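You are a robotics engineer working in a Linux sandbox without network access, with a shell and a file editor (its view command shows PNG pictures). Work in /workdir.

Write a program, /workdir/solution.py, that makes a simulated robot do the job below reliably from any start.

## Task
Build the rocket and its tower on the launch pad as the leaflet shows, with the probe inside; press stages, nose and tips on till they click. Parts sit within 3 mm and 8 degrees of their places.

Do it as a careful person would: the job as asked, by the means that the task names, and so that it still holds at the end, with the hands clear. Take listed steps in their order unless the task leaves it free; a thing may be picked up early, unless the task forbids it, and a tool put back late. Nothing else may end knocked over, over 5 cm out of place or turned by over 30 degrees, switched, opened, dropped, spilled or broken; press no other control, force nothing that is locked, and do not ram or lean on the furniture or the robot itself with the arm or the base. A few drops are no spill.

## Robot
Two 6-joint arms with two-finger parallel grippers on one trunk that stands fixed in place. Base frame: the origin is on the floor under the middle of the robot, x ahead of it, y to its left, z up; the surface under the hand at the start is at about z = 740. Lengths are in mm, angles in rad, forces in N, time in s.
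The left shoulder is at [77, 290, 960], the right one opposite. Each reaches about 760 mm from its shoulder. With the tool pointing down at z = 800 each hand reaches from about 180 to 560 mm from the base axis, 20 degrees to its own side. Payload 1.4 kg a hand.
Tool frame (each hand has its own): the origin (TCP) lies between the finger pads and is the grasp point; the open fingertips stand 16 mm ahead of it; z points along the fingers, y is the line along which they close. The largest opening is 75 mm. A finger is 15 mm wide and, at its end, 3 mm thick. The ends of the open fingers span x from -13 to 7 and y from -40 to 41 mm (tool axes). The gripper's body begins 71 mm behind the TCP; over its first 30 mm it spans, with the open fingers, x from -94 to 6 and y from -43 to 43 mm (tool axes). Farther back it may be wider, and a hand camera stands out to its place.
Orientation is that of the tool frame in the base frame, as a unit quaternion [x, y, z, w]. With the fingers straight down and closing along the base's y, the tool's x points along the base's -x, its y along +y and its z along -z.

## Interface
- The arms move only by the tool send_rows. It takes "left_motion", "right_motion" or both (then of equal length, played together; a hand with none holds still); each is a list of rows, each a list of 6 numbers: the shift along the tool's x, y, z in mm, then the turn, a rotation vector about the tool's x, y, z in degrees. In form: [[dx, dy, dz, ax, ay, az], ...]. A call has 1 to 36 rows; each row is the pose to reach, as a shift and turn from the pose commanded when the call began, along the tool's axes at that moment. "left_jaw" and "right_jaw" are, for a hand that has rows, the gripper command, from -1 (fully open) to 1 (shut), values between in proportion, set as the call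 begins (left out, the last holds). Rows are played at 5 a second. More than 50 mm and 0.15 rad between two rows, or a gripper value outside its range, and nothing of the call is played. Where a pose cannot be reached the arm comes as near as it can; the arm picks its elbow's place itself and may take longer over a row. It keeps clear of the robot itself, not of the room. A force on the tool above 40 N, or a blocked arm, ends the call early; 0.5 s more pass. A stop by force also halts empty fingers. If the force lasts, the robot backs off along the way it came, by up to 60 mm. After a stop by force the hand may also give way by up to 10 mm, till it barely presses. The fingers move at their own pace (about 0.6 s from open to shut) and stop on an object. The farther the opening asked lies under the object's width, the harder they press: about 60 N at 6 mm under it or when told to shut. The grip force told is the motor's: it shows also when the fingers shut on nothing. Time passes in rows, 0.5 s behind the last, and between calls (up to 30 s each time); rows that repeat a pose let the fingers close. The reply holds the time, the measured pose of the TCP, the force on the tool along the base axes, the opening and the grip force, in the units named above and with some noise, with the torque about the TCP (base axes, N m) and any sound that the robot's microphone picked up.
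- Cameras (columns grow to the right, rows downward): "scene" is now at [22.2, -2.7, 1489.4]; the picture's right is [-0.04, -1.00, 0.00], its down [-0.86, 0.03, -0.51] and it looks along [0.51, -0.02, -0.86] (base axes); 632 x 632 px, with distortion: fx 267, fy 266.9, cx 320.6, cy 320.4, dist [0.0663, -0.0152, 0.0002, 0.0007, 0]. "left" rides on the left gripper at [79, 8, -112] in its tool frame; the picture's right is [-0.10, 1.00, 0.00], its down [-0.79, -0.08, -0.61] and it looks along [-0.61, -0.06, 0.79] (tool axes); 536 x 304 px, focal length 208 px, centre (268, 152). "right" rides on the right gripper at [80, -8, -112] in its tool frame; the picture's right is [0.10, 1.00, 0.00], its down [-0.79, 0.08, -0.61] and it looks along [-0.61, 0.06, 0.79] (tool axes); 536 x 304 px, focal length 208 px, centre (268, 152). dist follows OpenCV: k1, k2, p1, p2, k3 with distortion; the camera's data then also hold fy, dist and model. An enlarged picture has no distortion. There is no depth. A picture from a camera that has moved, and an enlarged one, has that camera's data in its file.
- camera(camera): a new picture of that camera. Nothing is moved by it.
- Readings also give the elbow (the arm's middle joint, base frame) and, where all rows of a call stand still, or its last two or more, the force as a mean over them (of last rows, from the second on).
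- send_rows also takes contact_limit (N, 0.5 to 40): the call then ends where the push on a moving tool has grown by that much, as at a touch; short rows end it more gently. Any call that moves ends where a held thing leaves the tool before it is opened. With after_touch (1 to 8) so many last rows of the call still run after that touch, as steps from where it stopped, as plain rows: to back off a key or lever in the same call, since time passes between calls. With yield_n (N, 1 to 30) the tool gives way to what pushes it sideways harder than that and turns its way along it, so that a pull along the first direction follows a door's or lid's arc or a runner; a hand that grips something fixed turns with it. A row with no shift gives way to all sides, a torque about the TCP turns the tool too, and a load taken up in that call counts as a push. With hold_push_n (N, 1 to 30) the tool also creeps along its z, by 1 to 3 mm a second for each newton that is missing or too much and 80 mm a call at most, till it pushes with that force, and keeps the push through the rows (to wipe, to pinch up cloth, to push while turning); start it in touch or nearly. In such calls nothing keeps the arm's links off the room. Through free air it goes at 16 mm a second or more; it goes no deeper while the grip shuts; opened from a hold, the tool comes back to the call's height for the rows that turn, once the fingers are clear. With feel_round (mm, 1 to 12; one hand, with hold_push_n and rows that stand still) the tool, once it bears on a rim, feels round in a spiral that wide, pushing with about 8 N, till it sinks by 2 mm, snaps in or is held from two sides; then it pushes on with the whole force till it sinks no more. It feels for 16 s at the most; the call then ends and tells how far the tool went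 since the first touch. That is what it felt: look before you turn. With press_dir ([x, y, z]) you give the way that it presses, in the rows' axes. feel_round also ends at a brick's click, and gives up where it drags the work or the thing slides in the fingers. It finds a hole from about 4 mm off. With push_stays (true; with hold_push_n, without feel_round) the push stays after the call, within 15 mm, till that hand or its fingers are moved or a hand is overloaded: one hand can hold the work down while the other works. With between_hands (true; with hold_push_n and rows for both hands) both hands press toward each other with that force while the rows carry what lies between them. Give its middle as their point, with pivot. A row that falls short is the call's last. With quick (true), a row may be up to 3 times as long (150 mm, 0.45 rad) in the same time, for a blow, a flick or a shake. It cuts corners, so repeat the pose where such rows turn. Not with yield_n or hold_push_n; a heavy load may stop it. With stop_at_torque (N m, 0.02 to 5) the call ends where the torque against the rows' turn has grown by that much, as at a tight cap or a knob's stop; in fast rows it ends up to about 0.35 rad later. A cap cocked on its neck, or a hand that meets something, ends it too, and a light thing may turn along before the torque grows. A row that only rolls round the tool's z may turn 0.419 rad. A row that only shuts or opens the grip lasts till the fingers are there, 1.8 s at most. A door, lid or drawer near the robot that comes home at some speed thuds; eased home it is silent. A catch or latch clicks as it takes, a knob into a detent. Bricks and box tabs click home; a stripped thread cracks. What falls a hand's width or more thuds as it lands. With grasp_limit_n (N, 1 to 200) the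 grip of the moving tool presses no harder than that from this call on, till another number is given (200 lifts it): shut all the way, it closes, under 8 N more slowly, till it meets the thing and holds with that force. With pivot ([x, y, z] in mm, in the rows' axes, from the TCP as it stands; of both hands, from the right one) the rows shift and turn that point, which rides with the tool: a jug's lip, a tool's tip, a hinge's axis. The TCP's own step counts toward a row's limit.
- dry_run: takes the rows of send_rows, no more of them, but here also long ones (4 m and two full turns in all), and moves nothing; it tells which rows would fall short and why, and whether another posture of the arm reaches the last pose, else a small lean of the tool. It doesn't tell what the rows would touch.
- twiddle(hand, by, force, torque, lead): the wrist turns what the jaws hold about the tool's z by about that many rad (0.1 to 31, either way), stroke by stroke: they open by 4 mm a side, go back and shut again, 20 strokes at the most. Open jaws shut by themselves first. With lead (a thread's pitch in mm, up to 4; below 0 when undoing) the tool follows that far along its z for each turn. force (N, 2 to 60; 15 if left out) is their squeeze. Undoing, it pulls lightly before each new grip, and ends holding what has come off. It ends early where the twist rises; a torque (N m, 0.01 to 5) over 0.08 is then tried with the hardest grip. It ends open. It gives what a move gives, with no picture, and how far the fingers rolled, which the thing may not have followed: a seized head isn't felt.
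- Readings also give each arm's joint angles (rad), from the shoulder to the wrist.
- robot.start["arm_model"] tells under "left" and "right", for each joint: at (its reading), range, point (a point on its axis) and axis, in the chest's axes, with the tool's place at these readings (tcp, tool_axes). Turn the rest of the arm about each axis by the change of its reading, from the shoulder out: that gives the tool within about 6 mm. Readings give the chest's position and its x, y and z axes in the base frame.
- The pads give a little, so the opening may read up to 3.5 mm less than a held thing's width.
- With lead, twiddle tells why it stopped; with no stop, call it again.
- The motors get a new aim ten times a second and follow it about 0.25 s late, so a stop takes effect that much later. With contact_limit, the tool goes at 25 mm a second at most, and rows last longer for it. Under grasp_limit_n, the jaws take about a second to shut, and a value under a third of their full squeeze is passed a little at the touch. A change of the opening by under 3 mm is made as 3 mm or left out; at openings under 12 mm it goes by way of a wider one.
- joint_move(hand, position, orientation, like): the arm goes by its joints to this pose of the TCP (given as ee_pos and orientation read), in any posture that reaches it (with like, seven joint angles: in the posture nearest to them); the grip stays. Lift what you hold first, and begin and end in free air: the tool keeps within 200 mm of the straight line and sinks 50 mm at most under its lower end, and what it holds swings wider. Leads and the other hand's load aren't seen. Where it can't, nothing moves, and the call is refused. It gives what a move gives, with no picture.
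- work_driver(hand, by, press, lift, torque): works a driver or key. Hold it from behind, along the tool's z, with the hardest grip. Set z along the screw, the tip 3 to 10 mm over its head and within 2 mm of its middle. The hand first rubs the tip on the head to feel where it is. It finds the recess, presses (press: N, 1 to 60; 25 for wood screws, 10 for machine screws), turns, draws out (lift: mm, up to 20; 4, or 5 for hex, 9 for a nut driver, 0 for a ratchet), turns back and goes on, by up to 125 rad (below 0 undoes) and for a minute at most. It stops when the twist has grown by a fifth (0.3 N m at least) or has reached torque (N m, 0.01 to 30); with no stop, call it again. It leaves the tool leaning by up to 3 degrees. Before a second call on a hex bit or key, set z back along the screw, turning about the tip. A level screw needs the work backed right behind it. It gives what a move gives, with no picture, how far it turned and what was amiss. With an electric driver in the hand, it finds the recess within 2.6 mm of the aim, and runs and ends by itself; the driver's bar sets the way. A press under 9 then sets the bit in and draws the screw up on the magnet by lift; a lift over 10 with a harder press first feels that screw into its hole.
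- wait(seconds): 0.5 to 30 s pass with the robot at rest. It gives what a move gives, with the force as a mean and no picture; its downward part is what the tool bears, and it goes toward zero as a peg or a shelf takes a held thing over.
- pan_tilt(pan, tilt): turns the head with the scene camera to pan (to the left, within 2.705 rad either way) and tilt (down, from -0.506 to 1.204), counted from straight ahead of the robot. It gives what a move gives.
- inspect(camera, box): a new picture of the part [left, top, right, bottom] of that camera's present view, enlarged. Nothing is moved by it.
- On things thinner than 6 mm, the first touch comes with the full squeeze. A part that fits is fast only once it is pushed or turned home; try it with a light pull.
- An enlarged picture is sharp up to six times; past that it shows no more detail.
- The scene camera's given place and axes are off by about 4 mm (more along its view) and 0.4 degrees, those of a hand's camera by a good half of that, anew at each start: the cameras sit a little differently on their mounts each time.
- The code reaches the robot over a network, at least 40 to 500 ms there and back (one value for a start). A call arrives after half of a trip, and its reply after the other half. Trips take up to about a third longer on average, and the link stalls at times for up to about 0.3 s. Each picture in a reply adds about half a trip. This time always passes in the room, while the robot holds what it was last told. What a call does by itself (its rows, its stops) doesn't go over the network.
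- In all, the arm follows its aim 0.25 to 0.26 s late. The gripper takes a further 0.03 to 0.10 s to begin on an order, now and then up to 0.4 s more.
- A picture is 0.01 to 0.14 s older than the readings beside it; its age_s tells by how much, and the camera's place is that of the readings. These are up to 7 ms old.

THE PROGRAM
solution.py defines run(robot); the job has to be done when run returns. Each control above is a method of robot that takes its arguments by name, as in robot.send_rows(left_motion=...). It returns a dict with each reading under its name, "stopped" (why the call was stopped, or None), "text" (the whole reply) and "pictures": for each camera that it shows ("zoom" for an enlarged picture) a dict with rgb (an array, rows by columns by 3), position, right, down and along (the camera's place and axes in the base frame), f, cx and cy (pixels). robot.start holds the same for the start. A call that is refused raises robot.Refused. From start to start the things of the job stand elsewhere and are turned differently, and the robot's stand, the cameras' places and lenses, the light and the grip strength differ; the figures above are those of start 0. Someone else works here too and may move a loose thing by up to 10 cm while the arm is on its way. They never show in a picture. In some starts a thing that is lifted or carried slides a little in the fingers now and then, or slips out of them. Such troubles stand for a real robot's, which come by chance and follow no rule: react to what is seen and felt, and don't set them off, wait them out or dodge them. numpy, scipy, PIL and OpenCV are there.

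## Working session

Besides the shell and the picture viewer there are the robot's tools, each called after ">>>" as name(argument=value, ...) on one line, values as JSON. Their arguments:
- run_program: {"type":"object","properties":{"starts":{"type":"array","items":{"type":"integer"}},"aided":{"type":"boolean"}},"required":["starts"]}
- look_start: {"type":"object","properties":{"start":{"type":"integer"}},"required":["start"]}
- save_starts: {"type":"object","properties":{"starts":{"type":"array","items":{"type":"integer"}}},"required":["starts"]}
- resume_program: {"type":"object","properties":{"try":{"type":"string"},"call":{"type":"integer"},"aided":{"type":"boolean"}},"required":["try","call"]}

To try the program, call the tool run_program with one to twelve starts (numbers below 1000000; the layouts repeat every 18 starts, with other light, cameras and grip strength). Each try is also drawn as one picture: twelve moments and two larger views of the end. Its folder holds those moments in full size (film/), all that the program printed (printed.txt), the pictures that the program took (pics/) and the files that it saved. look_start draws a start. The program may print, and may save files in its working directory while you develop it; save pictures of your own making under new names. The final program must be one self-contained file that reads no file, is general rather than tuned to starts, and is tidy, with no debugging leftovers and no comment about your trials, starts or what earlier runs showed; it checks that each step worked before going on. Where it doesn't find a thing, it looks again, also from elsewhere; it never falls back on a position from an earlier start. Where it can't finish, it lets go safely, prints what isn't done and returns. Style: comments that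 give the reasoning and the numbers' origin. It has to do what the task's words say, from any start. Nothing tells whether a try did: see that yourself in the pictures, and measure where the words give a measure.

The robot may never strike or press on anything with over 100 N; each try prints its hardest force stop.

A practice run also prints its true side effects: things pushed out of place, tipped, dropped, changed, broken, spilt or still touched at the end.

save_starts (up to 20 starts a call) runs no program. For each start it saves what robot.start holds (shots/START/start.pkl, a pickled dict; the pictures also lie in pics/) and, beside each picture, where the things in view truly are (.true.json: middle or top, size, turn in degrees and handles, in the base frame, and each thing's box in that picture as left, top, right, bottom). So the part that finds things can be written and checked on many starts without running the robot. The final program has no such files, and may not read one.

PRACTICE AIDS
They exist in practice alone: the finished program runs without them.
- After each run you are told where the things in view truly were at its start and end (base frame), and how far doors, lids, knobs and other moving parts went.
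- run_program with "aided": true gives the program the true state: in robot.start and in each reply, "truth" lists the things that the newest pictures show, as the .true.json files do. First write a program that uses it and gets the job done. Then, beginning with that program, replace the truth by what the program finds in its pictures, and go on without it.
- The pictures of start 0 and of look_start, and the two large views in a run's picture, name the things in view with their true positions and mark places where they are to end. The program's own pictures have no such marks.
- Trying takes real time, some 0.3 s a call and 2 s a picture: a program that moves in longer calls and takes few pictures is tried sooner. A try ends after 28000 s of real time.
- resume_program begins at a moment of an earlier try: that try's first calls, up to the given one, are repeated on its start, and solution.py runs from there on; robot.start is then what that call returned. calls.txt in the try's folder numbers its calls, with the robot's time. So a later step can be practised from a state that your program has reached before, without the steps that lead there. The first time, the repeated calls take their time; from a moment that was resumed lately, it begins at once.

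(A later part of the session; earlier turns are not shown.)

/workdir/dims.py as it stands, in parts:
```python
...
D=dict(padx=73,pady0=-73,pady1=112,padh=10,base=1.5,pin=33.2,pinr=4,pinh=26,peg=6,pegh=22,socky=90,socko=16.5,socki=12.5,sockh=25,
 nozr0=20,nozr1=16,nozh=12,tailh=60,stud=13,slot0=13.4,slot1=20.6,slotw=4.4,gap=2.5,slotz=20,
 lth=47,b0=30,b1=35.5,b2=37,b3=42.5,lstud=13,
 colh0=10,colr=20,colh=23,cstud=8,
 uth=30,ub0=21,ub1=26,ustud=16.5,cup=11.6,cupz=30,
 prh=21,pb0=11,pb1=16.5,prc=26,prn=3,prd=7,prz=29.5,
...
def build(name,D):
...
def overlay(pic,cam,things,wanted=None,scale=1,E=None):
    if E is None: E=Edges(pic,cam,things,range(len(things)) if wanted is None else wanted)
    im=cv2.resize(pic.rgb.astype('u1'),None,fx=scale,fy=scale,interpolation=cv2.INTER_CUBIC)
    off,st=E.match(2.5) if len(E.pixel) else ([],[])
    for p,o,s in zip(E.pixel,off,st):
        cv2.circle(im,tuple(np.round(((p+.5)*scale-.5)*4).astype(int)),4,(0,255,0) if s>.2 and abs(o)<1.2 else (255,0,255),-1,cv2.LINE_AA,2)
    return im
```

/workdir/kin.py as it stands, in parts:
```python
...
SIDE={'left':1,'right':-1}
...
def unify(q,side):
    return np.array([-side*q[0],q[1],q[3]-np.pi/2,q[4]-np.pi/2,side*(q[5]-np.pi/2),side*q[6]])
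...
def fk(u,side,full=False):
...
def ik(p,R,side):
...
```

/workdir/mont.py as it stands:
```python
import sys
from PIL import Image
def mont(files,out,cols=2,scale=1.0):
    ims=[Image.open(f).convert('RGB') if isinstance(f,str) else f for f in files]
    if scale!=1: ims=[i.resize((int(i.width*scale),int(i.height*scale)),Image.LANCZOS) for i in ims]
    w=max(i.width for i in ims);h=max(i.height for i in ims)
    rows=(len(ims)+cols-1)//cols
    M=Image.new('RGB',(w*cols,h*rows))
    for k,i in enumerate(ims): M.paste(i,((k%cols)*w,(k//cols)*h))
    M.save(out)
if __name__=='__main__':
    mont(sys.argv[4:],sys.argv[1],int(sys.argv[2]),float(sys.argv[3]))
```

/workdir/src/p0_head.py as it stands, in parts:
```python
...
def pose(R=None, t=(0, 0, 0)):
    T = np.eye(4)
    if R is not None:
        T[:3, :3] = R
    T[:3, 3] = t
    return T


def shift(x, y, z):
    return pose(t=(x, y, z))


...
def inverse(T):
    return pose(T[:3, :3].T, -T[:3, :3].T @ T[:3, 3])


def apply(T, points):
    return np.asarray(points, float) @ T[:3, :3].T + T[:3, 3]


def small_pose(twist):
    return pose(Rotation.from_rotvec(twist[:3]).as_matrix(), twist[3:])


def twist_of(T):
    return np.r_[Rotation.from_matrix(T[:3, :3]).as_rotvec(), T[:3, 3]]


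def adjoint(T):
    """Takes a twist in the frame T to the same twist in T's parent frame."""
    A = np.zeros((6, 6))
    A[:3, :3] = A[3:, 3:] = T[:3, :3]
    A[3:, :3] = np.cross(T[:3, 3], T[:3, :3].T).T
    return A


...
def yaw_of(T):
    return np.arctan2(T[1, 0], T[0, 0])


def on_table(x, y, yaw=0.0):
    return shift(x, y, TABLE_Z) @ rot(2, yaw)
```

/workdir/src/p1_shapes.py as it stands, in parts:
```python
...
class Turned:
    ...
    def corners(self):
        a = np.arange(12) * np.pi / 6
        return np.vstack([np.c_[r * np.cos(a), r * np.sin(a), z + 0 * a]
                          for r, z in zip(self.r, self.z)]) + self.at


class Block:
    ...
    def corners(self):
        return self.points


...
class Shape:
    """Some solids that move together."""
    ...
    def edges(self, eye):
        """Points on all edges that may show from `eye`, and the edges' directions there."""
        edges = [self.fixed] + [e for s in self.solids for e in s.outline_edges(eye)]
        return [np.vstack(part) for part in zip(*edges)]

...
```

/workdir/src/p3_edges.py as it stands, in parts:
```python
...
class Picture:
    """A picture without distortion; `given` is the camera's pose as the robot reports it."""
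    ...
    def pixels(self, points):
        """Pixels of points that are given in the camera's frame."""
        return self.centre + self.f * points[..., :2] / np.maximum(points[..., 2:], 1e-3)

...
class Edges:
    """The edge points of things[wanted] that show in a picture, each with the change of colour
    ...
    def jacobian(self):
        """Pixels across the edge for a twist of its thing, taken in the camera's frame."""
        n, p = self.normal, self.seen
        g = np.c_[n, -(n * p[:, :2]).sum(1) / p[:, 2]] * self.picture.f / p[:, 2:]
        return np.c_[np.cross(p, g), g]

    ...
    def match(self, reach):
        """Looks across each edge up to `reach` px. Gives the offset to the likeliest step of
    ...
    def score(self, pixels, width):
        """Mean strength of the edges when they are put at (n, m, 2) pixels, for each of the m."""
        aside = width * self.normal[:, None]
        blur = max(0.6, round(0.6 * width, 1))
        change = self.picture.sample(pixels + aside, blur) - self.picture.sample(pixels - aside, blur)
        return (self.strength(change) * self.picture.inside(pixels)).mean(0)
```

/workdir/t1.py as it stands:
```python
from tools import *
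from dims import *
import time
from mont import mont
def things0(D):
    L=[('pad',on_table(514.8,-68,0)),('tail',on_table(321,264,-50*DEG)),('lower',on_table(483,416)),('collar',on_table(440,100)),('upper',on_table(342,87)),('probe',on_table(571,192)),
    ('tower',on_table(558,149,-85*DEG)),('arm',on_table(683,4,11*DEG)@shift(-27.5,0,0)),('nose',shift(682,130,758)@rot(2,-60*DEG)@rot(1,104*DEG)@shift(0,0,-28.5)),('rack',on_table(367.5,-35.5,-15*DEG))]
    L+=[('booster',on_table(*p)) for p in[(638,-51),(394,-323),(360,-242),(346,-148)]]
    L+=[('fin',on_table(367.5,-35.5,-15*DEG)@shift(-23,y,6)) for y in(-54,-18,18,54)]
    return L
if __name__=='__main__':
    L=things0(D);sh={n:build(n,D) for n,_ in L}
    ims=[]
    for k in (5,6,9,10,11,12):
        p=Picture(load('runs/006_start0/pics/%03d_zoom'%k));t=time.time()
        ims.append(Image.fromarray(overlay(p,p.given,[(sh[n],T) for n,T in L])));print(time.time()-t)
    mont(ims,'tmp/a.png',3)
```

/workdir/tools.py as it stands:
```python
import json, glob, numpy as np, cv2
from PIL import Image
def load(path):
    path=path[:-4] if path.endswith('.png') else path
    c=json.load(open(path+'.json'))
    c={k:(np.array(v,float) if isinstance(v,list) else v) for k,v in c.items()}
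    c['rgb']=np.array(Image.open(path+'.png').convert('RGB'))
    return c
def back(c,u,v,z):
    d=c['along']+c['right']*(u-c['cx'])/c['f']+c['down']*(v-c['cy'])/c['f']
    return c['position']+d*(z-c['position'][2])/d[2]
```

```bash
cd /workdir; cat > bundle.py <<'EOF'
from tools import *
from dims import *
import pickle,time
from mont import mont
np.set_printoptions(precision=2,suppress=True,linewidth=170)
def coarse(pic,cam,things,wanted,px=30,rolls=(0,),width=2.0,step=2):
    """search camera turn"""
    E=Edges(pic,cam,things,wanted,spacing=6)
    if len(E.pixel)<10: return cam,0
    g=np.arange(-px,px+.1,step)/pic.f
    W=np.array([(a,b,r) for a in g for b in g for r in rolls])
    Rm=Rotation.from_rotvec(W).as_matrix()
    sc=np.concatenate([E.score(pic.pixels(np.einsum('mji,nj->nmi',Rm[i:i+4000],E.seen)),width) for i in range(0,len(Rm),4000)])
    k=sc.argmax()
    return cam@pose(Rm[k]),sc[k]
def solve(views,objs,D,free_dims=(),reaches=(8,4,3,2,2),verbose=False):
    """views: dict(pic,cam,sig(6) or None,group,wanted); objs: list of [name,T,sig(6)]"""
    groups=sorted(set(v['group'] for v in views if v['sig'] is not None))
    no=6*len(objs);nd=len(free_dims);n=no+nd+6*len(groups)
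    sig=np.ones(n)*3.0
    for i,o in enumerate(objs): sig[6*i:6*i+6]=np.array(o[2])+1e-7
    for v in views:
        if v['sig'] is not None: k=no+nd+6*groups.index(v['group']);sig[k:k+6]=v['sig']
    tot=np.zeros(n)
    names=set(o[0] for o in objs)
    for reach in reaches:
        sh={k:build(k,D) for k in names};things=[(sh[o[0]],o[1]) for o in objs]
        pert={}
        for j,d in enumerate(free_dims):
            D2=dict(D);D2[d]+=1e-3
            for k in names:
                if (k,d) in DEP and not DEP[k,d]: continue
                s=build(k,D2);DEP[k,d]=not(s.corners.shape==sh[k].corners.shape and np.allclose(s.corners,sh[k].corners,atol=1e-6,rtol=0))
                if DEP[k,d]: pert[k,j]=s
        H=np.diag(1/sig**2);b=-tot/sig**2
        for v in views:
            pic,cam=v['pic'],v['cam']
            E=Edges(pic,cam,things,v.get('wanted',range(len(objs))))
            if len(E.pixel)==0: v['stat']=(0,0,0);continue
            off,st=E.match(reach);J=E.jacobian()
            s=max(0.35,reach/4);w=st/(1+(off/s)**2)**2/s**2/4*(st>0.1)
            A=np.zeros((len(off),n))
            for i in set(E.owner):
                m=E.owner==i;T=inverse(cam)@objs[i][1]
                A[m,6*i:6*i+6]=J[m]@adjoint(T)
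                eye=inverse(T)[:3,3];p0=None
                for (k,j),s2 in pert.items():
                    if k!=objs[i][0]: continue
                    if p0 is None: p0=sh[k].edges(eye)[0]
                    p1=s2.edges(eye)[0]
                    if len(p1)!=len(p0): continue
                    dp=(p1-p0)[E.index[m]]/1e-3
                    dp[np.linalg.norm(dp,axis=1)>20]=0
                    A[m,no+j]=(J[m,3:]*(dp@T[:3,:3].T)).sum(1)
            if v['sig'] is not None: k=no+nd+6*groups.index(v['group']);A[:,k:k+6]=-J
            H+=A.T@(A*w[:,None]);b+=A.T@(w*off)
            g=(st>.2)&(abs(off)<1.2);v['stat']=(len(off),round(g.mean(),2),round(off[g].std(),2) if g.any() else 0)
        dx=np.linalg.solve(H,b);tot+=dx
        for i,o in enumerate(objs): o[1]=o[1]@small_pose(dx[6*i:6*i+6])
        for j,d in enumerate(free_dims): D[d]+=dx[no+j]
        for v in views:
            if v['sig'] is not None: k=no+nd+6*groups.index(v['group']);v['cam']=v['cam']@small_pose(dx[k:k+6])
    sd=np.sqrt(np.diag(np.linalg.inv(H)))
    if verbose: print(' '.join('%s=%.2f(%.2f)'%(d,D[d],sd[no+j]) for j,d in enumerate(free_dims)))
    return sd
DEP={}
def show(views,objs,D,out='tmp/a.png',cols=3,scale=1):
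    sh={o[0]:build(o[0],D) for o in objs}
    mont([Image.fromarray(overlay(v['pic'],v['cam'],[(sh[o[0]],o[1]) for o in objs],v.get('wanted'),scale)) for v in views],out,cols)
EOF
cat > t2.py <<'EOF'
from bundle import *
from t1 import things0
FLAT=[0,0,.1,5,5,0]
objs=[[n,T,[.3,.3,.3,5,5,5] if n=='nose' else FLAT] for n,T in things0(D)]
views=[]
for k in range(5,13):
    p=Picture(load('runs/006_start0/pics/%03d_zoom'%k));views.append(dict(pic=p,cam=p.given,sig=None,group=0))
c=load('runs/006_start0/pics/012_zoom')
objs.append(['tip',on_table(*back(c,1740-1264,1440-1264,745)[:2]),FLAT])
sh={o[0]:build(o[0],D) for o in objs}
# per object coarse shift
for i,o in enumerate(objs):
    v=min(views,key=lambda v:np.linalg.norm(v['pic'].pixels(apply(inverse(v['cam'])@o[1],sh[o[0]].centre))-316))
    E=Edges(v['pic'],v['cam'],[(sh[o[0]],o[1])],[0]);g=np.arange(-8,8.1,.7);S=np.array([(a,b,0) for a in g for b in g])
    if len(E.pixel)==0: continue
    sc=E.score(v['pic'].pixels(E.seen[:,None]+S@v['cam'][:3,:3]),3.);o[1]=shift(*S[sc.argmax()])@o[1];print(o[0],S[sc.argmax()],round(sc.max(),2),end='; ')
solve(views,objs,D,reaches=(8,8,4))
solve(views,objs,D,[d for d in D if d not in('base',)],reaches=(10,8,6,4,4,3,2),verbose=True)
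pickle.dump((objs,D),open('tmp/o0.pkl','wb'))
show([views[k] for k in (0,1,2,5,6,7)],objs,D)
EOF
time python3 t2.py
```

```text
pad [-1.  -0.3  0. ] 0.48; tail [ 3.2 -1.   0. ] 0.56; lower [ 1.8 -1.7  0. ] 0.47; collar [1.8 0.4 0. ] 0.49; upper [3.2 0.4 0. ] 0.47; probe [2.5 0.4 0. ] 0.44; tower [-2.4 -1.   0. ] 0.34; arm [2.5 0.4 0. ] 0.5; nose [ 3.9 -1.   0. ] 0.16; rack [3.2 0.4 0. ] 0.29; booster [1.8 1.1 0. ] 0.52; booster [2.5 3.2 0. ] 0.46; booster [3.2 1.8 0. ] 0.42; booster [-0.3  1.1  0. ] 0.58; fin [ 3.2 -0.3  0. ] 0.17; fin [3.2 1.1 0. ] 0.26; fin [3.2 1.1 0. ] 0.29; fin [2.5 1.1 0. ] 0.35; tip [1.1 1.1 0. ] 0.45; padx=73.70(0.15) pady0=-73.75(0.26) pady1=111.56(0.23) padh=9.36(1.47) pin=33.21(0.08) pinr=3.75(0.05) pinh=27.26(1.44) peg=5.95(0.14) pegh=23.21(1.46) socky=90.05(0.19) socko=16.83(0.07) socki=12.12(0.10) sockh=23.46(1.44) nozr0=18.08(0.18) nozr1=16.00(3.00) nozh=13.02(2.35) tailh=60.16(0.18) stud=12.86(0.06) slot0=12.98(0.07) slot1=20.52(0.16) slotw=4.43(0.04) gap=2.40(0.07) slotz=19.92(1.61) lth=45.57(0.16) b0=29.74(0.19) b1=34.76(0.18) b2=36.69(0.19) b3=41.74(0.18) lstud=14.93(0.10) colh0=7.99(0.99) colr=19.87(0.21) colh=21.58(0.45) cstud=8.93(0.17) uth=29.90(0.27) ub0=19.74(0.31) ub1=25.45(0.32) ustud=16.52(0.08) cup=11.14(0.12) cupz=30.32(0.47) prh=21.92(0.29) pb0=11.93(0.31) pb1=17.02(0.30) prc=25.88(2.27) prn=3.21(1.70) prd=6.97(0.10) prz=29.50(3.00) bor0=10.68(0.08) bor1=10.75(0.78) bnz=11.49(1.52) bb0=53.89(0.17) bb1=59.29(0.17) bh=66.06(0.15) bstud=7.52(0.07) tr0=11.69(0.16) tz0=10.13(1.34) tr1=9.45(0.74) tz1=17.03(1.45) tr2=6.11(1.71) tz2=21.96(2.44) th=28.90(1.35) nz0=20.00(3.00) nr1=18.76(1.45) nz1=26.09(2.87) nr2=15.51(1.30) nz2=35.75(0.81) nr3=8.82(2.89) nz3=46.89(2.96) nr4=3.00(3.00) nz4=55.00(3.00) barx=5.64(0.18) fin1=11.33(0.46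) finz=10.94(0.26) fint=2.05(0.02) finh=36.36(0.25) rx0=-25.22(1.45) rx1=25.77(1.45) ry=71.37(0.14) rh=6.47(0.15) railx0=-11.22(1.45) railx1=22.73(1.46) raili=2.86(0.11) railo=6.16(0.12) railh=14.95(0.79) tb=10.70(1.85) tt0=136.74(2.58) tt1=143.65(0.77) tp=4.90(0.18) tpost=1.02(0.19) ah=11.04(0.05) ab=6.93(0.06) abh=11.02(0.12) ahole=5.38(0.09) as0=39.61(0.16) asw=5.01(0.10) asp=10.03(0.07)
real	0m10.160s
user	0m12.363s
sys	0m0.257s
```

View /workdir/tmp/a.png

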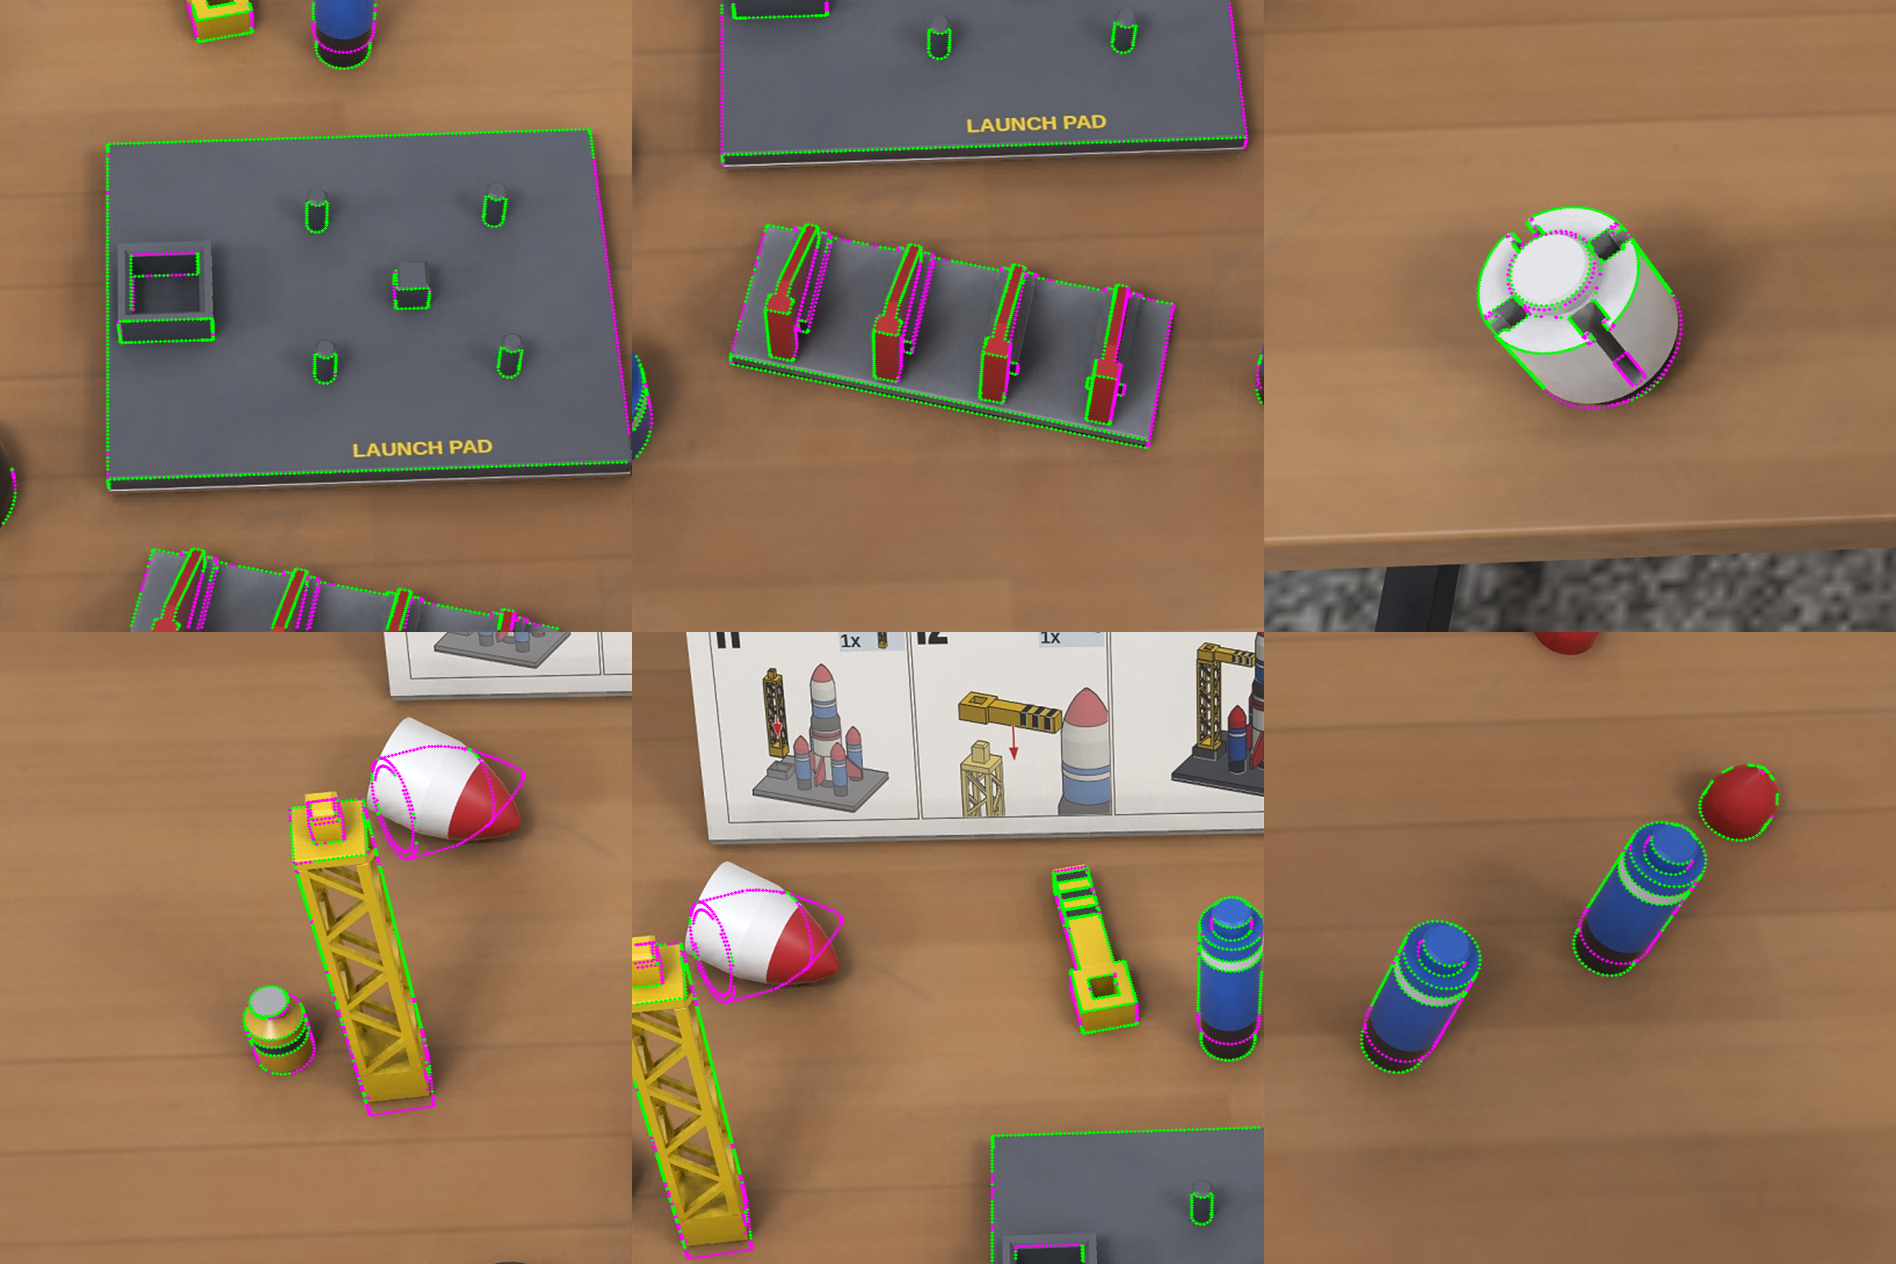

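```bash
cd /workdir; cat > t3.py <<'EOF'
from bundle import *
objs,D=pickle.load(open('tmp/o0.pkl','rb'))
D.update(bnz=19,bor0=10.7,bor1=10.7,nozr0=18,nozr1=18,nozh=14,tpost=3,finh=39.5,barx=7,fin1=14,finz=10,padh=10,pinh=28,pegh=24,sockh=24)
objs[8][1]=shift(683,130,758)@rot(2,-118*DEG)@rot(1,104*DEG)@shift(0,0,-28.5)
objs[6][1]=on_table(560.5,149,-85*DEG)
for i in range(14,18): objs[i][1]=objs[9][1]@shift(-23,(-54,-18,18,54)[i-14],6)
cal=pickle.load(open('runs/007_start0/cal.pkl','rb'))
sh={o[0]:build(o[0],D) for o in objs}
things=[(sh[o[0]],o[1]) for o in objs]
views=[]
# crude gripper mask
grip=Shape([box((-100,8),(s*36,s*65),(-75,18),UNKNOWN) for s in(-1,1)]+[box((-100,10),(-65,65),(-130,-55),UNKNOWN)])
from kin import *
t=time.time()
prev=None
for k,v in enumerate(cal['views']):
    p=Picture(v['pic']);side=SIDE[v['arm']]
    u=unify(v['r'][v['arm']+'_joint angles'],side);pp,RR=fk(u,side)
    if v['tag'].startswith('step') : cam=p.given@inverse(views[-1]['pic'].given)@views[-1]['cam'];cam,sc=coarse(p,cam,things,range(len(things)),px=6,width=1.5,step=1)
    else: cam,sc=coarse(p,p.given,things,range(len(things)),px=26,rolls=np.arange(-6,6.1,2)*DEG)
    V=dict(pic=p,cam=cam,sig=[.1,.1,.1,20,20,20],group=0,u=u,arm=v['arm'],tag=v['tag'],cmd=v['cmd'],r=v['r'],sc=sc)
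    fixed=[[o[0],o[1],[0]*6] for o in objs]
    import bundle
    bundle.build=lambda n,D:sh[n]
    solve([V],fixed,D,reaches=(6,6,4,3,2,2))
    p.blurred={};views.append(V)
    if not v['tag'].startswith('step'): print(k,v['arm'][0],v['tag'],round(sc,2),V['stat'][:2],end=' | ')
print(time.time()-t)
for V in views: V['pic'].rgb=V['pic'].rgb.astype('u1')
pickle.dump(([{k:v for k,v in V.items() if k!='pic'} for V in views],objs,D),open('tmp/v0.pkl','wb'))
EOF
time python3 t3.py 2>&1 | sed 's/np.float64//g'
```

```text
0 l pose 0.4 (1128, (0.76)) | 1 l settle 0.3 (1658, (0.69)) | 2 l settle 0.32 (1662, (0.68)) | 3 l settle 0.32 (1659, (0.69)) | 4 l settle 0.33 (1657, (0.71)) | 5 l settle 0.33 (1659, (0.7)) | 6 l settle 0.33 (1658, (0.7)) | 7 l settle 0.33 (1659, (0.69)) | 8 l settle 0.34 (1659, (0.69)) | 9 l settle 0.32 (1659, (0.69)) | 10 l settle 0.33 (1659, (0.69)) | 11 l pose 0.33 (1659, (0.69)) | 12 l pose 0.39 (1088, (0.76)) | 13 l pose 0.38 (1092, (0.71)) | 14 l pose 0.33 (1380, (0.65)) | 63 l pose 0.33 (1534, (0.75)) | 64 l pose 0.32 (1301, (0.55)) | 65 l pose 0.34 (1247, (0.68)) | 66 l pose 0.3 (1464, (0.6)) | 67 l pose 0.41 (1170, (0.75)) | 68 l pose 0.33 (1267, (0.71)) | 69 l pose 0.36 (1268, (0.76)) | 70 l pose 0.35 (1491, (0.65)) | 71 l pose 0.37 (1251, (0.7)) | 72 l pose 0.36 (1032, (0.7)) | 121 l pose 0.35 (954, (0.66)) | 122 l pose 0.28 (1438, (0.56)) | 123 l pose 0.3 (1165, (0.58)) | 124 l pose 0.37 (1087, (0.73)) | 125 l pose 0.39 (1375, (0.78)) | 126 l pose 0.35 (1440, (0.71)) | 127 l pose 0.36 (1474, (0.7)) | 128 l pose 0.32 (1406, (0.75)) | 129 l pose 0.31 (1459, (0.68)) | 130 l pose 0.32 (926, (0.68)) | 131 l pose 0.4 (1123, (0.77)) | 132 l pose 0.37 (1577, (0.69)) | 133 l pose 0.34 (1613, (0.66)) | 134 l pose 0.31 (1702, (0.65)) | 135 l pose 0.39 (1553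, (0.75)) | 136 l pose 0.33 (1459, (0.75)) | 137 l pose 0.44 (1192, (0.77)) | 138 l pose 0.39 (1137, (0.71)) | 139 l pose 0.39 (1240, (0.75)) | 140 l pose 0.34 (1484, (0.71)) | 141 l pose 0.3 (1707, (0.61)) | 142 r pose 0.37 (1421, (0.68)) | 143 r settle 0.4 (1752, (0.75)) | 144 r settle 0.41 (1750, (0.75)) | 145 r settle 0.4 (1745, (0.75)) | 146 r settle 0.38 (1742, (0.74)) | 147 r settle 0.39 (1741, (0.74)) | 148 r settle 0.39 (1741, (0.75)) | 149 r settle 0.39 (1741, (0.74)) | 150 r settle 0.39 (1740, (0.74)) | 151 r settle 0.4 (1740, (0.75)) | 152 r settle 0.39 (1741, (0.75)) | 153 r pose 0.39 (1740, (0.75)) | 154 r pose 0.34 (1684, (0.61)) | 155 r pose 0.39 (1285, (0.74)) | 156 r pose 0.28 (1252, (0.66)) | 205 r pose 0.27 (1426, (0.52)) | 206 r pose 0.35 (1583, (0.7)) | 207 r pose 0.35 (1781, (0.76)) | 208 r pose 0.36 (1501, (0.73)) | 209 r pose 0.33 (1477, (0.72)) | 210 r pose 0.33 (1409, (0.61)) | 211 r pose 0.32 (1382, (0.69)) | 212 r pose 0.37 (1409, (0.76)) | 213 r pose 0.33 (1315, (0.63)) | 214 r pose 0.38 (1383, (0.76)) | 263 r pose 0.37 (1624, (0.63)) | 264 r pose 0.35 (1434, (0.72)) | 265 r pose 0.35 (1771, (0.73)) | 266 r pose 0.39 (1184, (0.72)) | 267 r pose 0.34 (1201, (0.66)) | 268 r pose 0.41 (1329, (0.78)) | 269 r pose 0.4 (1466, (0.75)) | 270 r pose 0.36 (1591, (0.75)) | 271 r pose 0.4 (1386, (0.79)) | 272 r pose 0.37 (1544, (0.63)) | 273 r pose 0.39 (1431, (0.7)) | 274 r pose 0.34 (1378, (0.62)) | 275 r pose 0.36 (1485, (0.72)) | 276 r pose 0.29 (1447, (0.55)) | 277 r pose 0.39 (849, (0.78)) | 278 r pose 0.38 (1366, (0.74)) | 279 r pose 0.4 (1662, (0.79)) | 280 r pose 0.41 (1235, (0.78)) | 281 r pose 0.36 (1512, (0.68)) | 282 r pose 0.36 (1421, (0.71)) | 283 r pose 0.39 (1391, (0.74)) | 91.03237700462341
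real	1m31.599s
user	2m14.665s
sys	0m5.813s
```

```bash
cd /workdir; cat > t4.py <<'EOF'
from bundle import *
views,objs,D=pickle.load(open('tmp/v0.pkl','rb'))
cal=pickle.load(open('runs/007_start0/cal.pkl','rb'))
for k,(V,v) in enumerate(zip(views,cal['views'])): V['group']=k+1
sel=[]
for V,v in zip(views,cal['views']):
    if V['tag']=='pose': V['pic']=Picture(v['pic']);sel.append(V)
sv=[]
for k in range(5,13):
    p=Picture(load('runs/006_start0/pics/%03d_zoom'%k));sv.append(dict(pic=p,cam=p.given,sig=[.01,.01,.01,5,5,5],group=0))
for t in cal['tiles']:
    p=Picture(t);sv.append(dict(pic=p,cam=p.given,sig=[.01,.01,.01,5,5,5],group=0))
objs[0][2]=[0,0,1e-4,.01,.01,0]
for i in range(14,18): objs[i][2]=[.03,0,.1,3,3,0]
solve(sel[::2]+sv,objs,D,reaches=(6,4,3))
solve(sel+sv,objs,D,[d for d in D if d not in('base',)],reaches=(6,5,4,3,2,2),verbose=True)
print(twist_of(inverse(sv[0]['pic'].given)@sv[0]['cam'])*[57.3,57.3,57.3,1,1,1])
for o in objs: print(o[0],o[1][:3,3],round(yaw_of(o[1])/DEG,1),end='; ')
print([V['stat'][1] for V in sel+sv])
show([sv[k] for k in (0,1,2,5,6,7)],objs,D)
for V in views: V.pop('pic',None)
pickle.dump((views,objs,D,sv[0]['cam']),open('tmp/v1.pkl','wb'))
EOF
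time python3 t4.py 2>&1 | sed 's/np.float64//g'
```

```text
padx=73.82(0.05) pady0=-73.82(0.10) pady1=111.92(0.08) padh=12.06(0.08) pin=33.31(0.04) pinr=3.74(0.04) pinh=30.01(0.15) peg=5.86(0.08) pegh=25.60(0.24) socky=90.33(0.07) socko=16.87(0.04) socki=12.22(0.06) sockh=24.80(0.13) nozr0=18.78(0.14) nozr1=18.00(3.00) nozh=14.88(0.18) tailh=59.47(0.11) stud=12.63(0.08) slot0=13.08(0.05) slot1=20.46(0.17) slotw=4.39(0.04) gap=2.43(0.05) slotz=14.84(0.14) lth=46.12(0.10) b0=29.89(0.13) b1=34.73(0.18) b2=37.04(0.14) b3=42.08(0.13) lstud=15.03(0.07) colh0=8.10(0.53) colr=19.96(0.12) colh=21.74(0.21) cstud=8.97(0.09) uth=29.98(0.13) ub0=19.12(0.16) ub1=26.29(0.19) ustud=16.58(0.05) cup=11.12(0.08) cupz=29.91(0.25) prh=20.95(0.29) pb0=11.41(0.23) pb1=17.54(0.41) prc=26.03(0.92) prn=3.35(0.69) prd=7.02(0.07) prz=29.50(3.00) bor0=10.61(0.06) bor1=11.56(0.07) bnz=18.72(0.11) bb0=53.46(0.11) bb1=59.90(0.13) bh=66.06(0.09) bstud=7.48(0.04) tr0=11.72(0.12) tz0=9.90(1.01) tr1=9.38(0.71) tz1=16.91(1.53) tr2=6.22(1.58) tz2=21.86(2.29) th=29.17(0.44) nz0=21.45(1.57) nr1=19.09(0.55) nz1=26.81(1.80) nr2=16.49(0.18) nz2=34.42(0.14) nr3=10.00(0.97) nz3=47.56(1.60) nr4=2.94(0.61) nz4=56.69(0.53) barx=5.85(0.15) fin1=11.09(0.25) finz=13.28(0.17) fint=2.07(0.02) finh=38.90(0.14) rx0=-25.30(1.44) rx1=26.44(1.44) ry=72.17(0.08) rh=6.14(0.10) railx0=-11.43(1.44) railx1=22.51(1.44) raili=2.72(0.07) railo=6.41(0.06) railh=15.86(0.15) tb=10.83(0.90) tt0=134.77(0.53) tt1=139.96(0.14) tp=5.02(0.07) tpost=0.53(0.18) ah=11.12(0.04) ab=6.98(0.05) abh=11.21(0.10) ahole=5.30(0.08) as0=39.61(0.13) asw=4.98(0.09) asp=10.10(0.06)
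[-0.14 -0.03  0.01  0.28 -3.46 -5.18]
pad [514.56 -68.12 740.  ] -0.0; tail [325.13 265.31 740.  ] -50.3; lower [487.   417.82 740.  ] 0.0; collar [444.44 101.78 740.  ] 0.0; upper [346.35  88.46 740.  ] -0.0; probe [575.86 193.73 740.  ] -0.0; tower [562.32 150.29 740.  ] -82.8; arm [660.33  -0.68 740.  ] 10.7; nose [698.17 156.89 764.18] 62.4; rack [372.   -34.54 740.  ] -14.6; booster [642.76 -49.78 740.  ] 0.0; booster [ 398.18 -322.3   740.  ] -0.0; booster [ 364.6 -241.7  740. ] -0.0; booster [ 349.93 -147.3   740.  ] 0.0; fin [335.88 -80.9  746.  ] -14.3; fin [344.95 -45.96 746.  ] -14.6; fin [354.08 -11.01 746.  ] -14.6; fin [363.19  23.95 746.  ] -14.5; tip [ 450.84 -380.58  740.  ] -0.0; [(0.79), (0.73), (0.78), (0.74), (0.68), (0.79), (0.57), (0.74), (0.66), (0.81), (0.72), (0.79), (0.73), (0.76), (0.79), (0.71), (0.6), (0.65), (0.77), (0.84), (0.76), (0.76), (0.83), (0.73), (0.71), (0.79), (0.74), (0.77), (0.7), (0.76), (0.82), (0.8), (0.73), (0.78), (0.76), (0.66), (0.74), (0.78), (0.7), (0.79), (0.73), (0.56), (0.73), (0.78), (0.75), (0.77), (0.64), (0.72), (0.78), (0.65), (0.83), (0.72), (0.76), (0.77), (0.77), (0.69), (0.78), (0.78), (0.77), (0.78), (0.69), (0.78), (0.65), (0.75), (0.59), (0.83), (0.79), (0.81), (0.84), (0.69), (0.71), (0.74), (0.76), (0.63), (0.79), (0.81), (0.73), (0.67), (0.8), (0.87), (0.77), (0.7), (0.83), (0.77), (0.73), (0.73)]
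real	0m34.587s
user	1m2.091s
sys	0m0.763s
```

```bash
cd /workdir; cat > t5.py <<'EOF'
from bundle import *
import bundle
from kin import *
views,objs,D,sc=pickle.load(open('tmp/v1.pkl','rb'))
cal=pickle.load(open('runs/007_start0/cal.pkl','rb'))
sh={o[0]:build(o[0],D) for o in objs};bundle.build=lambda n,D:sh[n]
fixed=[[o[0],o[1],[0]*6] for o in objs]
out=[]
for V,v in zip(views,cal['views']):
    V['pic']=Picture(v['pic']);V['group']=0
    sd=solve([V],fixed,D,reaches=(4,3,2,2))[-6:]
    out.append(dict(arm=V['arm'],tag=V['tag'],u=V['u'],cmd=V['cmd'],given=V['pic'].given,cam=shift(-4.3,-1.1,0)@V['cam'],sd=sd,stat=V['stat'],r=V['r'],age=v['pic']['age_s']));V['pic']=None
pickle.dump(out,open('tmp/cams0.pkl','wb'))
EOF
python3 t5.py; cat > t6.py <<'EOF'
from bundle import *
from kin import *
out=pickle.load(open('tmp/cams0.pkl','rb'))
for arm in SIDE:
    side=SIDE[arm];O=[o for o in out if o['arm']==arm]
    M=[inverse(pose(*fk(o['u'],side)[::-1]))@o['given'] for o in O if o['tag']!='settle']
    mount=M[0]@small_pose(np.mean([twist_of(inverse(M[0])@m) for m in M],0))
    print(arm,mount[:3,3],np.std([twist_of(inverse(mount)@m) for m in M],0)*[57,57,57,1,1,1])
    for k,o in enumerate(O):
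        Tr=o['given']@inverse(mount);Tt=o['cam']@inverse(mount)
        o['ur']=ik(Tr[:3,3],Tr[:3,:3],side);ut=ik(Tt[:3,3],Tt[:3,:3],side)
        o['du']=ut-o['ur'] if ut is not None else np.zeros(6);o['dp']=Tt[:3,3]-Tr[:3,3]
        if k<63 and arm=='left': print(o['tag'],'lag',(o['ur']-o['cmd'])/DEG,'du',o['du']/DEG,'dp',o['dp'])
    print('sd',np.median([o['sd'] for o in O],0)*[57,57,57,1,1,1])
pickle.dump(out,open('tmp/cams0b.pkl','wb'))
EOF
python3 t6.py
```

```text
left [  79.71    7.32 -111.57] [0.06 0.04 0.05 0.23 0.28 0.29]
pose lag [ 0.7   0.57 -1.11  1.18  0.45  0.39] du [ 2.44  0.01 -0.55  1.96 -2.4  -1.26] dp [-4.12  3.78  1.  ]
settle lag [ 0.37 -0.61  1.14 -0.88 -1.4  -1.47] du [ 1.04 -0.02 -0.16  1.11 -1.88 -0.57] dp [-3.2   2.76  0.5 ]
settle lag [ 0.38 -0.62  0.98 -0.76 -1.04 -1.08] du [ 0.99  0.13 -0.25  1.13 -1.65 -0.26] dp [-2.83  2.74  0.14]
settle lag [ 0.4  -0.67  0.87 -0.68 -0.81 -0.82] du [ 0.96  0.14 -0.28  1.14 -1.55 -0.16] dp [-2.68  2.67  0.2 ]
settle lag [ 0.39 -0.57  0.74 -0.59 -0.67 -0.67] du [ 0.97  0.08 -0.24  1.14 -1.55 -0.15] dp [-2.79  2.87  0.37]
settle lag [ 0.41 -0.57  0.82 -0.63 -0.6  -0.62] du [ 0.95  0.05 -0.3   1.22 -1.52 -0.1 ] dp [-2.91  2.81  0.72]
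settle lag [ 0.41 -0.58  0.84 -0.62 -0.57 -0.58] du [ 0.97  0.08 -0.35  1.26 -1.54 -0.12] dp [-2.81  2.84  0.82]
settle lag [ 0.42 -0.58  0.84 -0.61 -0.56 -0.56] du [ 0.93  0.11 -0.39  1.3  -1.5  -0.06] dp [-2.82  2.69  0.84]
settle lag [ 0.41 -0.59  0.85 -0.61 -0.54 -0.55] du [ 0.95  0.13 -0.4   1.29 -1.51 -0.07] dp [-2.74  2.69  0.8 ]
settle lag [ 0.41 -0.6   0.84 -0.58 -0.54 -0.54] du [ 0.95  0.13 -0.39  1.28 -1.51 -0.08] dp [-2.74  2.7   0.74]
settle lag [ 0.41 -0.6   0.84 -0.59 -0.54 -0.54] du [ 0.95  0.15 -0.41  1.29 -1.52 -0.09] dp [-2.7   2.71  0.75]
pose lag [ 0.39 -0.57  0.79 -0.59 -0.53 -0.53] du [ 0.99  0.03 -0.31  1.26 -1.53 -0.12] dp [-2.86  3.03  0.9 ]
pose lag [ 0.36 -0.84  0.21  0.03  0.86  0.14] du [ 1.06  0.8  -1.89  2.02 -1.65 -0.01] dp [-0.96  1.94  4.35]
pose lag [ 0.77  1.46 -1.15  1.06  0.88  0.14] du [ 1.42  0.42 -1.    1.88 -1.64 -0.32] dp [-1.96  3.39  4.02]
pose lag [ 0.15 -0.59 -0.08  0.05 -0.57 -0.68] du [ 0.96  0.87 -1.7   2.16 -1.21 -0.09] dp [0.61 4.3  2.33]
step0 lag [-0.62 -0.38 -0.44  0.24 -0.38 -0.61] du [ 0.58  0.89 -1.67  2.11 -1.21 -0.05] dp [-1.09  1.92  2.08]
step0 lag [-0.42 -0.37 -0.44  0.22 -0.41 -0.61] du [ 0.59  0.77 -1.51  2.   -1.16 -0.05] dp [-1.22  2.11  2.13]
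step0 lag [ 0.36 -0.43 -0.32  0.13 -0.43 -0.53] du [ 0.96  0.85 -1.67  2.12 -1.17 -0.09] dp [0.6  4.43 2.28]
step0 lag [ 0.51 -0.44 -0.32  0.13 -0.43 -0.52] du [ 0.93  0.97 -1.79  2.19 -1.13 -0.05] dp [0.75 4.19 1.95]
step0 lag [ 0.52 -0.37 -0.49  0.24 -0.45 -0.53] du [ 0.93  0.91 -1.62  2.09 -1.11 -0.03] dp [0.68 4.36 1.58]
step0 lag [ 0.52 -0.4  -0.4   0.17 -0.46 -0.52] du [ 0.91  0.78 -1.43  1.98 -1.06 -0.03] dp [0.52 4.43 1.6 ]
step0 lag [-0.26 -0.33 -0.49  0.24 -0.43 -0.56] du [ 0.54  0.78 -1.42  1.96 -1.09  0.02] dp [-1.31  2.14  1.57]
step0 lag [-0.14 -0.33 -0.51  0.27 -0.42 -0.53] du [ 0.57  0.9  -1.59  2.08 -1.14 -0.01] dp [-1.18  2.1   1.56]
step1 lag [-0.15 -0.96 -0.42  0.23 -0.43 -0.54] du [ 0.59  0.86 -1.64  2.1  -1.12 -0.  ] dp [-0.97  2.16  2.07]
step1 lag [-0.16 -0.96 -0.25  0.17 -0.42 -0.55] du [ 0.6   0.85 -1.61  2.02 -1.12 -0.  ] dp [-0.68  2.12  2.09]
step1 lag [-0.18  0.16 -0.28  0.19 -0.4  -0.54] du [ 0.61  0.93 -1.64  2.03 -1.12 -0.  ] dp [-0.57  2.15  1.64]
step1 lag [-0.17  1.28 -0.36  0.23 -0.39 -0.52] du [ 0.61  0.94 -1.54  1.99 -1.13 -0.03] dp [-0.77  2.27  1.14]
step1 lag [-0.2   2.02 -0.41  0.26 -0.38 -0.52] du [ 0.64  1.01 -1.59  2.02 -1.15 -0.02] dp [-0.61  2.39  0.85]
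step1 lag [-0.18  1.87 -0.41  0.23 -0.38 -0.51] du [ 0.65  1.08 -1.75  2.15 -1.16 -0.02] dp [-0.58  2.38  0.97]
step1 lag [-0.16  0.77 -0.41  0.21 -0.39 -0.5 ] du [ 0.65  1.   -1.74  2.16 -1.16 -0.04] dp [-0.65  2.4   1.49]
step1 lag [-0.19 -0.31 -0.44  0.23 -0.41 -0.49] du [ 0.67  0.96 -1.73  2.15 -1.14 -0.04] dp [-0.53  2.58  1.72]
step2 lag [-0.15 -0.32 -1.19  0.22 -0.4  -0.52] du [ 0.62  0.96 -1.76  2.13 -1.13  0.01] dp [-0.53  2.16  1.88]
step2 lag [-0.15 -0.29 -0.74  0.16 -0.39 -0.54] du [ 0.61  0.72 -1.4   1.96 -1.11 -0.  ] dp [-1.04  2.35  2.21]
step2 lag [-0.13 -0.34  0.37  0.05 -0.41 -0.51] du [ 0.61  0.79 -1.38  1.91 -1.1  -0.04] dp [-0.96  2.37  1.56]
step2 lag [-0.16 -0.27  1.26  0.06 -0.38 -0.51] du [ 0.63  0.79 -1.42  1.97 -1.13 -0.01] dp [-0.99  2.5   1.71]
step2 lag [-0.11 -0.32  1.46 -0.02 -0.36 -0.52] du [ 0.61  0.97 -1.75  2.18 -1.17 -0.  ] dp [-0.87  2.12  1.84]
step2 lag [-0.07 -0.27  0.67  0.02 -0.38 -0.53] du [ 0.57  0.84 -1.54  2.05 -1.14 -0.01] dp [-1.3   2.21  1.59]
step2 lag [-0.09 -0.26 -0.47  0.02 -0.39 -0.52] du [ 0.59  0.82 -1.52  2.03 -1.12 -0.01] dp [-1.11  2.4   1.65]
step2 lag [-0.08 -0.3  -0.71 -0.01 -0.42 -0.5 ] du [ 0.61  0.96 -1.75  2.17 -1.12 -0.02] dp [-0.76  2.3   1.78]
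step3 lag [-0.17 -0.31 -0.71 -0.23 -0.36 -0.49] du [ 0.69  0.99 -1.78  2.12 -1.18 -0.04] dp [-0.24  2.5   1.8 ]
step3 lag [-0.22 -0.25 -0.81 -0.34 -0.36 -0.49] du [ 0.74  0.87 -1.53  1.94 -1.15 -0.03] dp [-0.15  2.86  1.66]
step3 lag [-0.21 -0.26 -0.76  0.72 -0.35 -0.49] du [ 0.73  0.93 -1.65  2.09 -1.16 -0.03] dp [-0.32  2.89  1.77]
step3 lag [-0.1  -0.26 -0.7   0.89 -0.38 -0.52] du [ 0.64  0.96 -1.75  2.19 -1.16 -0.01] dp [-0.74  2.38  1.86]
step3 lag [-0.21 -0.33 -0.56  0.94 -0.34 -0.46] du [ 0.77  1.07 -1.91  2.27 -1.21 -0.06] dp [0.01 3.02 1.77]
step3 lag [-0.11 -0.28 -0.59  0.96 -0.36 -0.47] du [ 0.64  0.8  -1.48  2.04 -1.14 -0.06] dp [-1.09  2.77  1.59]
step3 lag [-0.15 -0.27 -0.6  -0.2  -0.34 -0.46] du [ 0.69  0.81 -1.51  2.   -1.18 -0.07] dp [-0.65  2.87  1.7 ]
step3 lag [-0.15 -0.2  -0.69 -0.3  -0.35 -0.49] du [ 0.69  0.91 -1.66  2.1  -1.17 -0.02] dp [-0.49  2.73  1.76]
step4 lag [-0.12 -0.24 -0.55 -0.36 -0.65 -0.48] du [ 0.66  0.81 -1.56  2.05 -1.17 -0.03] dp [-0.85  2.58  1.96]
step4 lag [-0.14 -0.22 -0.62 -0.28 -0.66 -0.36] du [ 0.69  0.77 -1.44  1.95 -1.21 -0.05] dp [-0.87  2.76  1.69]
step4 lag [-0.13 -0.24 -0.52 -0.31  0.39 -0.36] du [ 0.68  0.88 -1.59  2.08 -1.11 -0.05] dp [-0.73  2.89  1.46]
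step4 lag [-0.15 -0.29 -0.43 -0.31  1.02 -0.36] du [ 0.69  0.94 -1.67  2.07 -1.06 -0.05] dp [-0.24  2.91  1.42]
step4 lag [-0.13 -0.24 -0.52 -0.27  0.65 -0.4 ] du [ 0.67  0.95 -1.66  2.08 -1.04  0.02] dp [-0.33  2.81  1.35]
step4 lag [-0.14 -0.26 -0.44 -0.03  0.73 -0.38] du [ 0.7   0.9  -1.64  2.08 -1.04 -0.02] dp [-0.21  3.05  1.69]
step4 lag [-0.14 -0.29 -0.39 -0.06 -0.36 -0.34] du [ 0.7   0.99 -1.78  2.19 -1.11 -0.05] dp [-0.22  2.87  1.7 ]
step4 lag [-0.11 -0.19 -0.56  0.06 -0.7  -0.38] du [ 0.67  0.91 -1.61  2.07 -1.16 -0.01] dp [-0.65  2.58  1.59]
step5 lag [-0.18 -0.24 -0.42 -0.03 -0.38 -0.61] du [ 0.74  0.96 -1.75  2.17 -1.19 -0.04] dp [-0.25  2.94  1.8 ]
step5 lag [-0.1  -0.25 -0.43 -0.01 -0.39 -0.64] du [ 0.69  0.95 -1.68  2.14 -1.2  -0.08] dp [-0.6   2.69  1.65]
step5 lag [-0.03 -0.21 -0.44  0.01 -0.44  0.24] du [ 0.62  0.99 -1.81  2.21 -1.15  0.05] dp [-0.67  2.21  1.82]
step5 lag [-0.13 -0.25 -0.43  0.04 -0.31  0.84] du [ 0.71  1.07 -1.87  2.21 -1.18  0.08] dp [-0.08  2.54  1.6 ]
step5 lag [-0.11 -0.18 -0.52  0.04 -0.34  0.61] du [ 0.65  0.86 -1.54  2.05 -1.1   0.07] dp [-0.79  2.69  1.51]
step5 lag [-0.07 -0.19 -0.46  0.01 -0.33  0.59] du [ 0.65  0.89 -1.6   2.09 -1.13  0.07] dp [-0.78  2.56  1.63]
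step5 lag [-0.1  -0.19 -0.43  0.01 -0.33 -0.46] du [ 0.69  0.88 -1.59  2.08 -1.14 -0.03] dp [-0.65  2.82  1.68]
step5 lag [-0.16 -0.19 -0.44  0.04 -0.31 -0.63] du [ 0.74  0.9  -1.6   2.07 -1.15 -0.05] dp [-0.35  3.07  1.58]
sd [0.11 0.08 0.05 0.61 0.73 0.33]
right [  79.52   -7.4  -112.16] [0.05 0.06 0.05 0.27 0.3  0.36]
sd [0.12 0.08 0.05 0.62 0.77 0.38]
```

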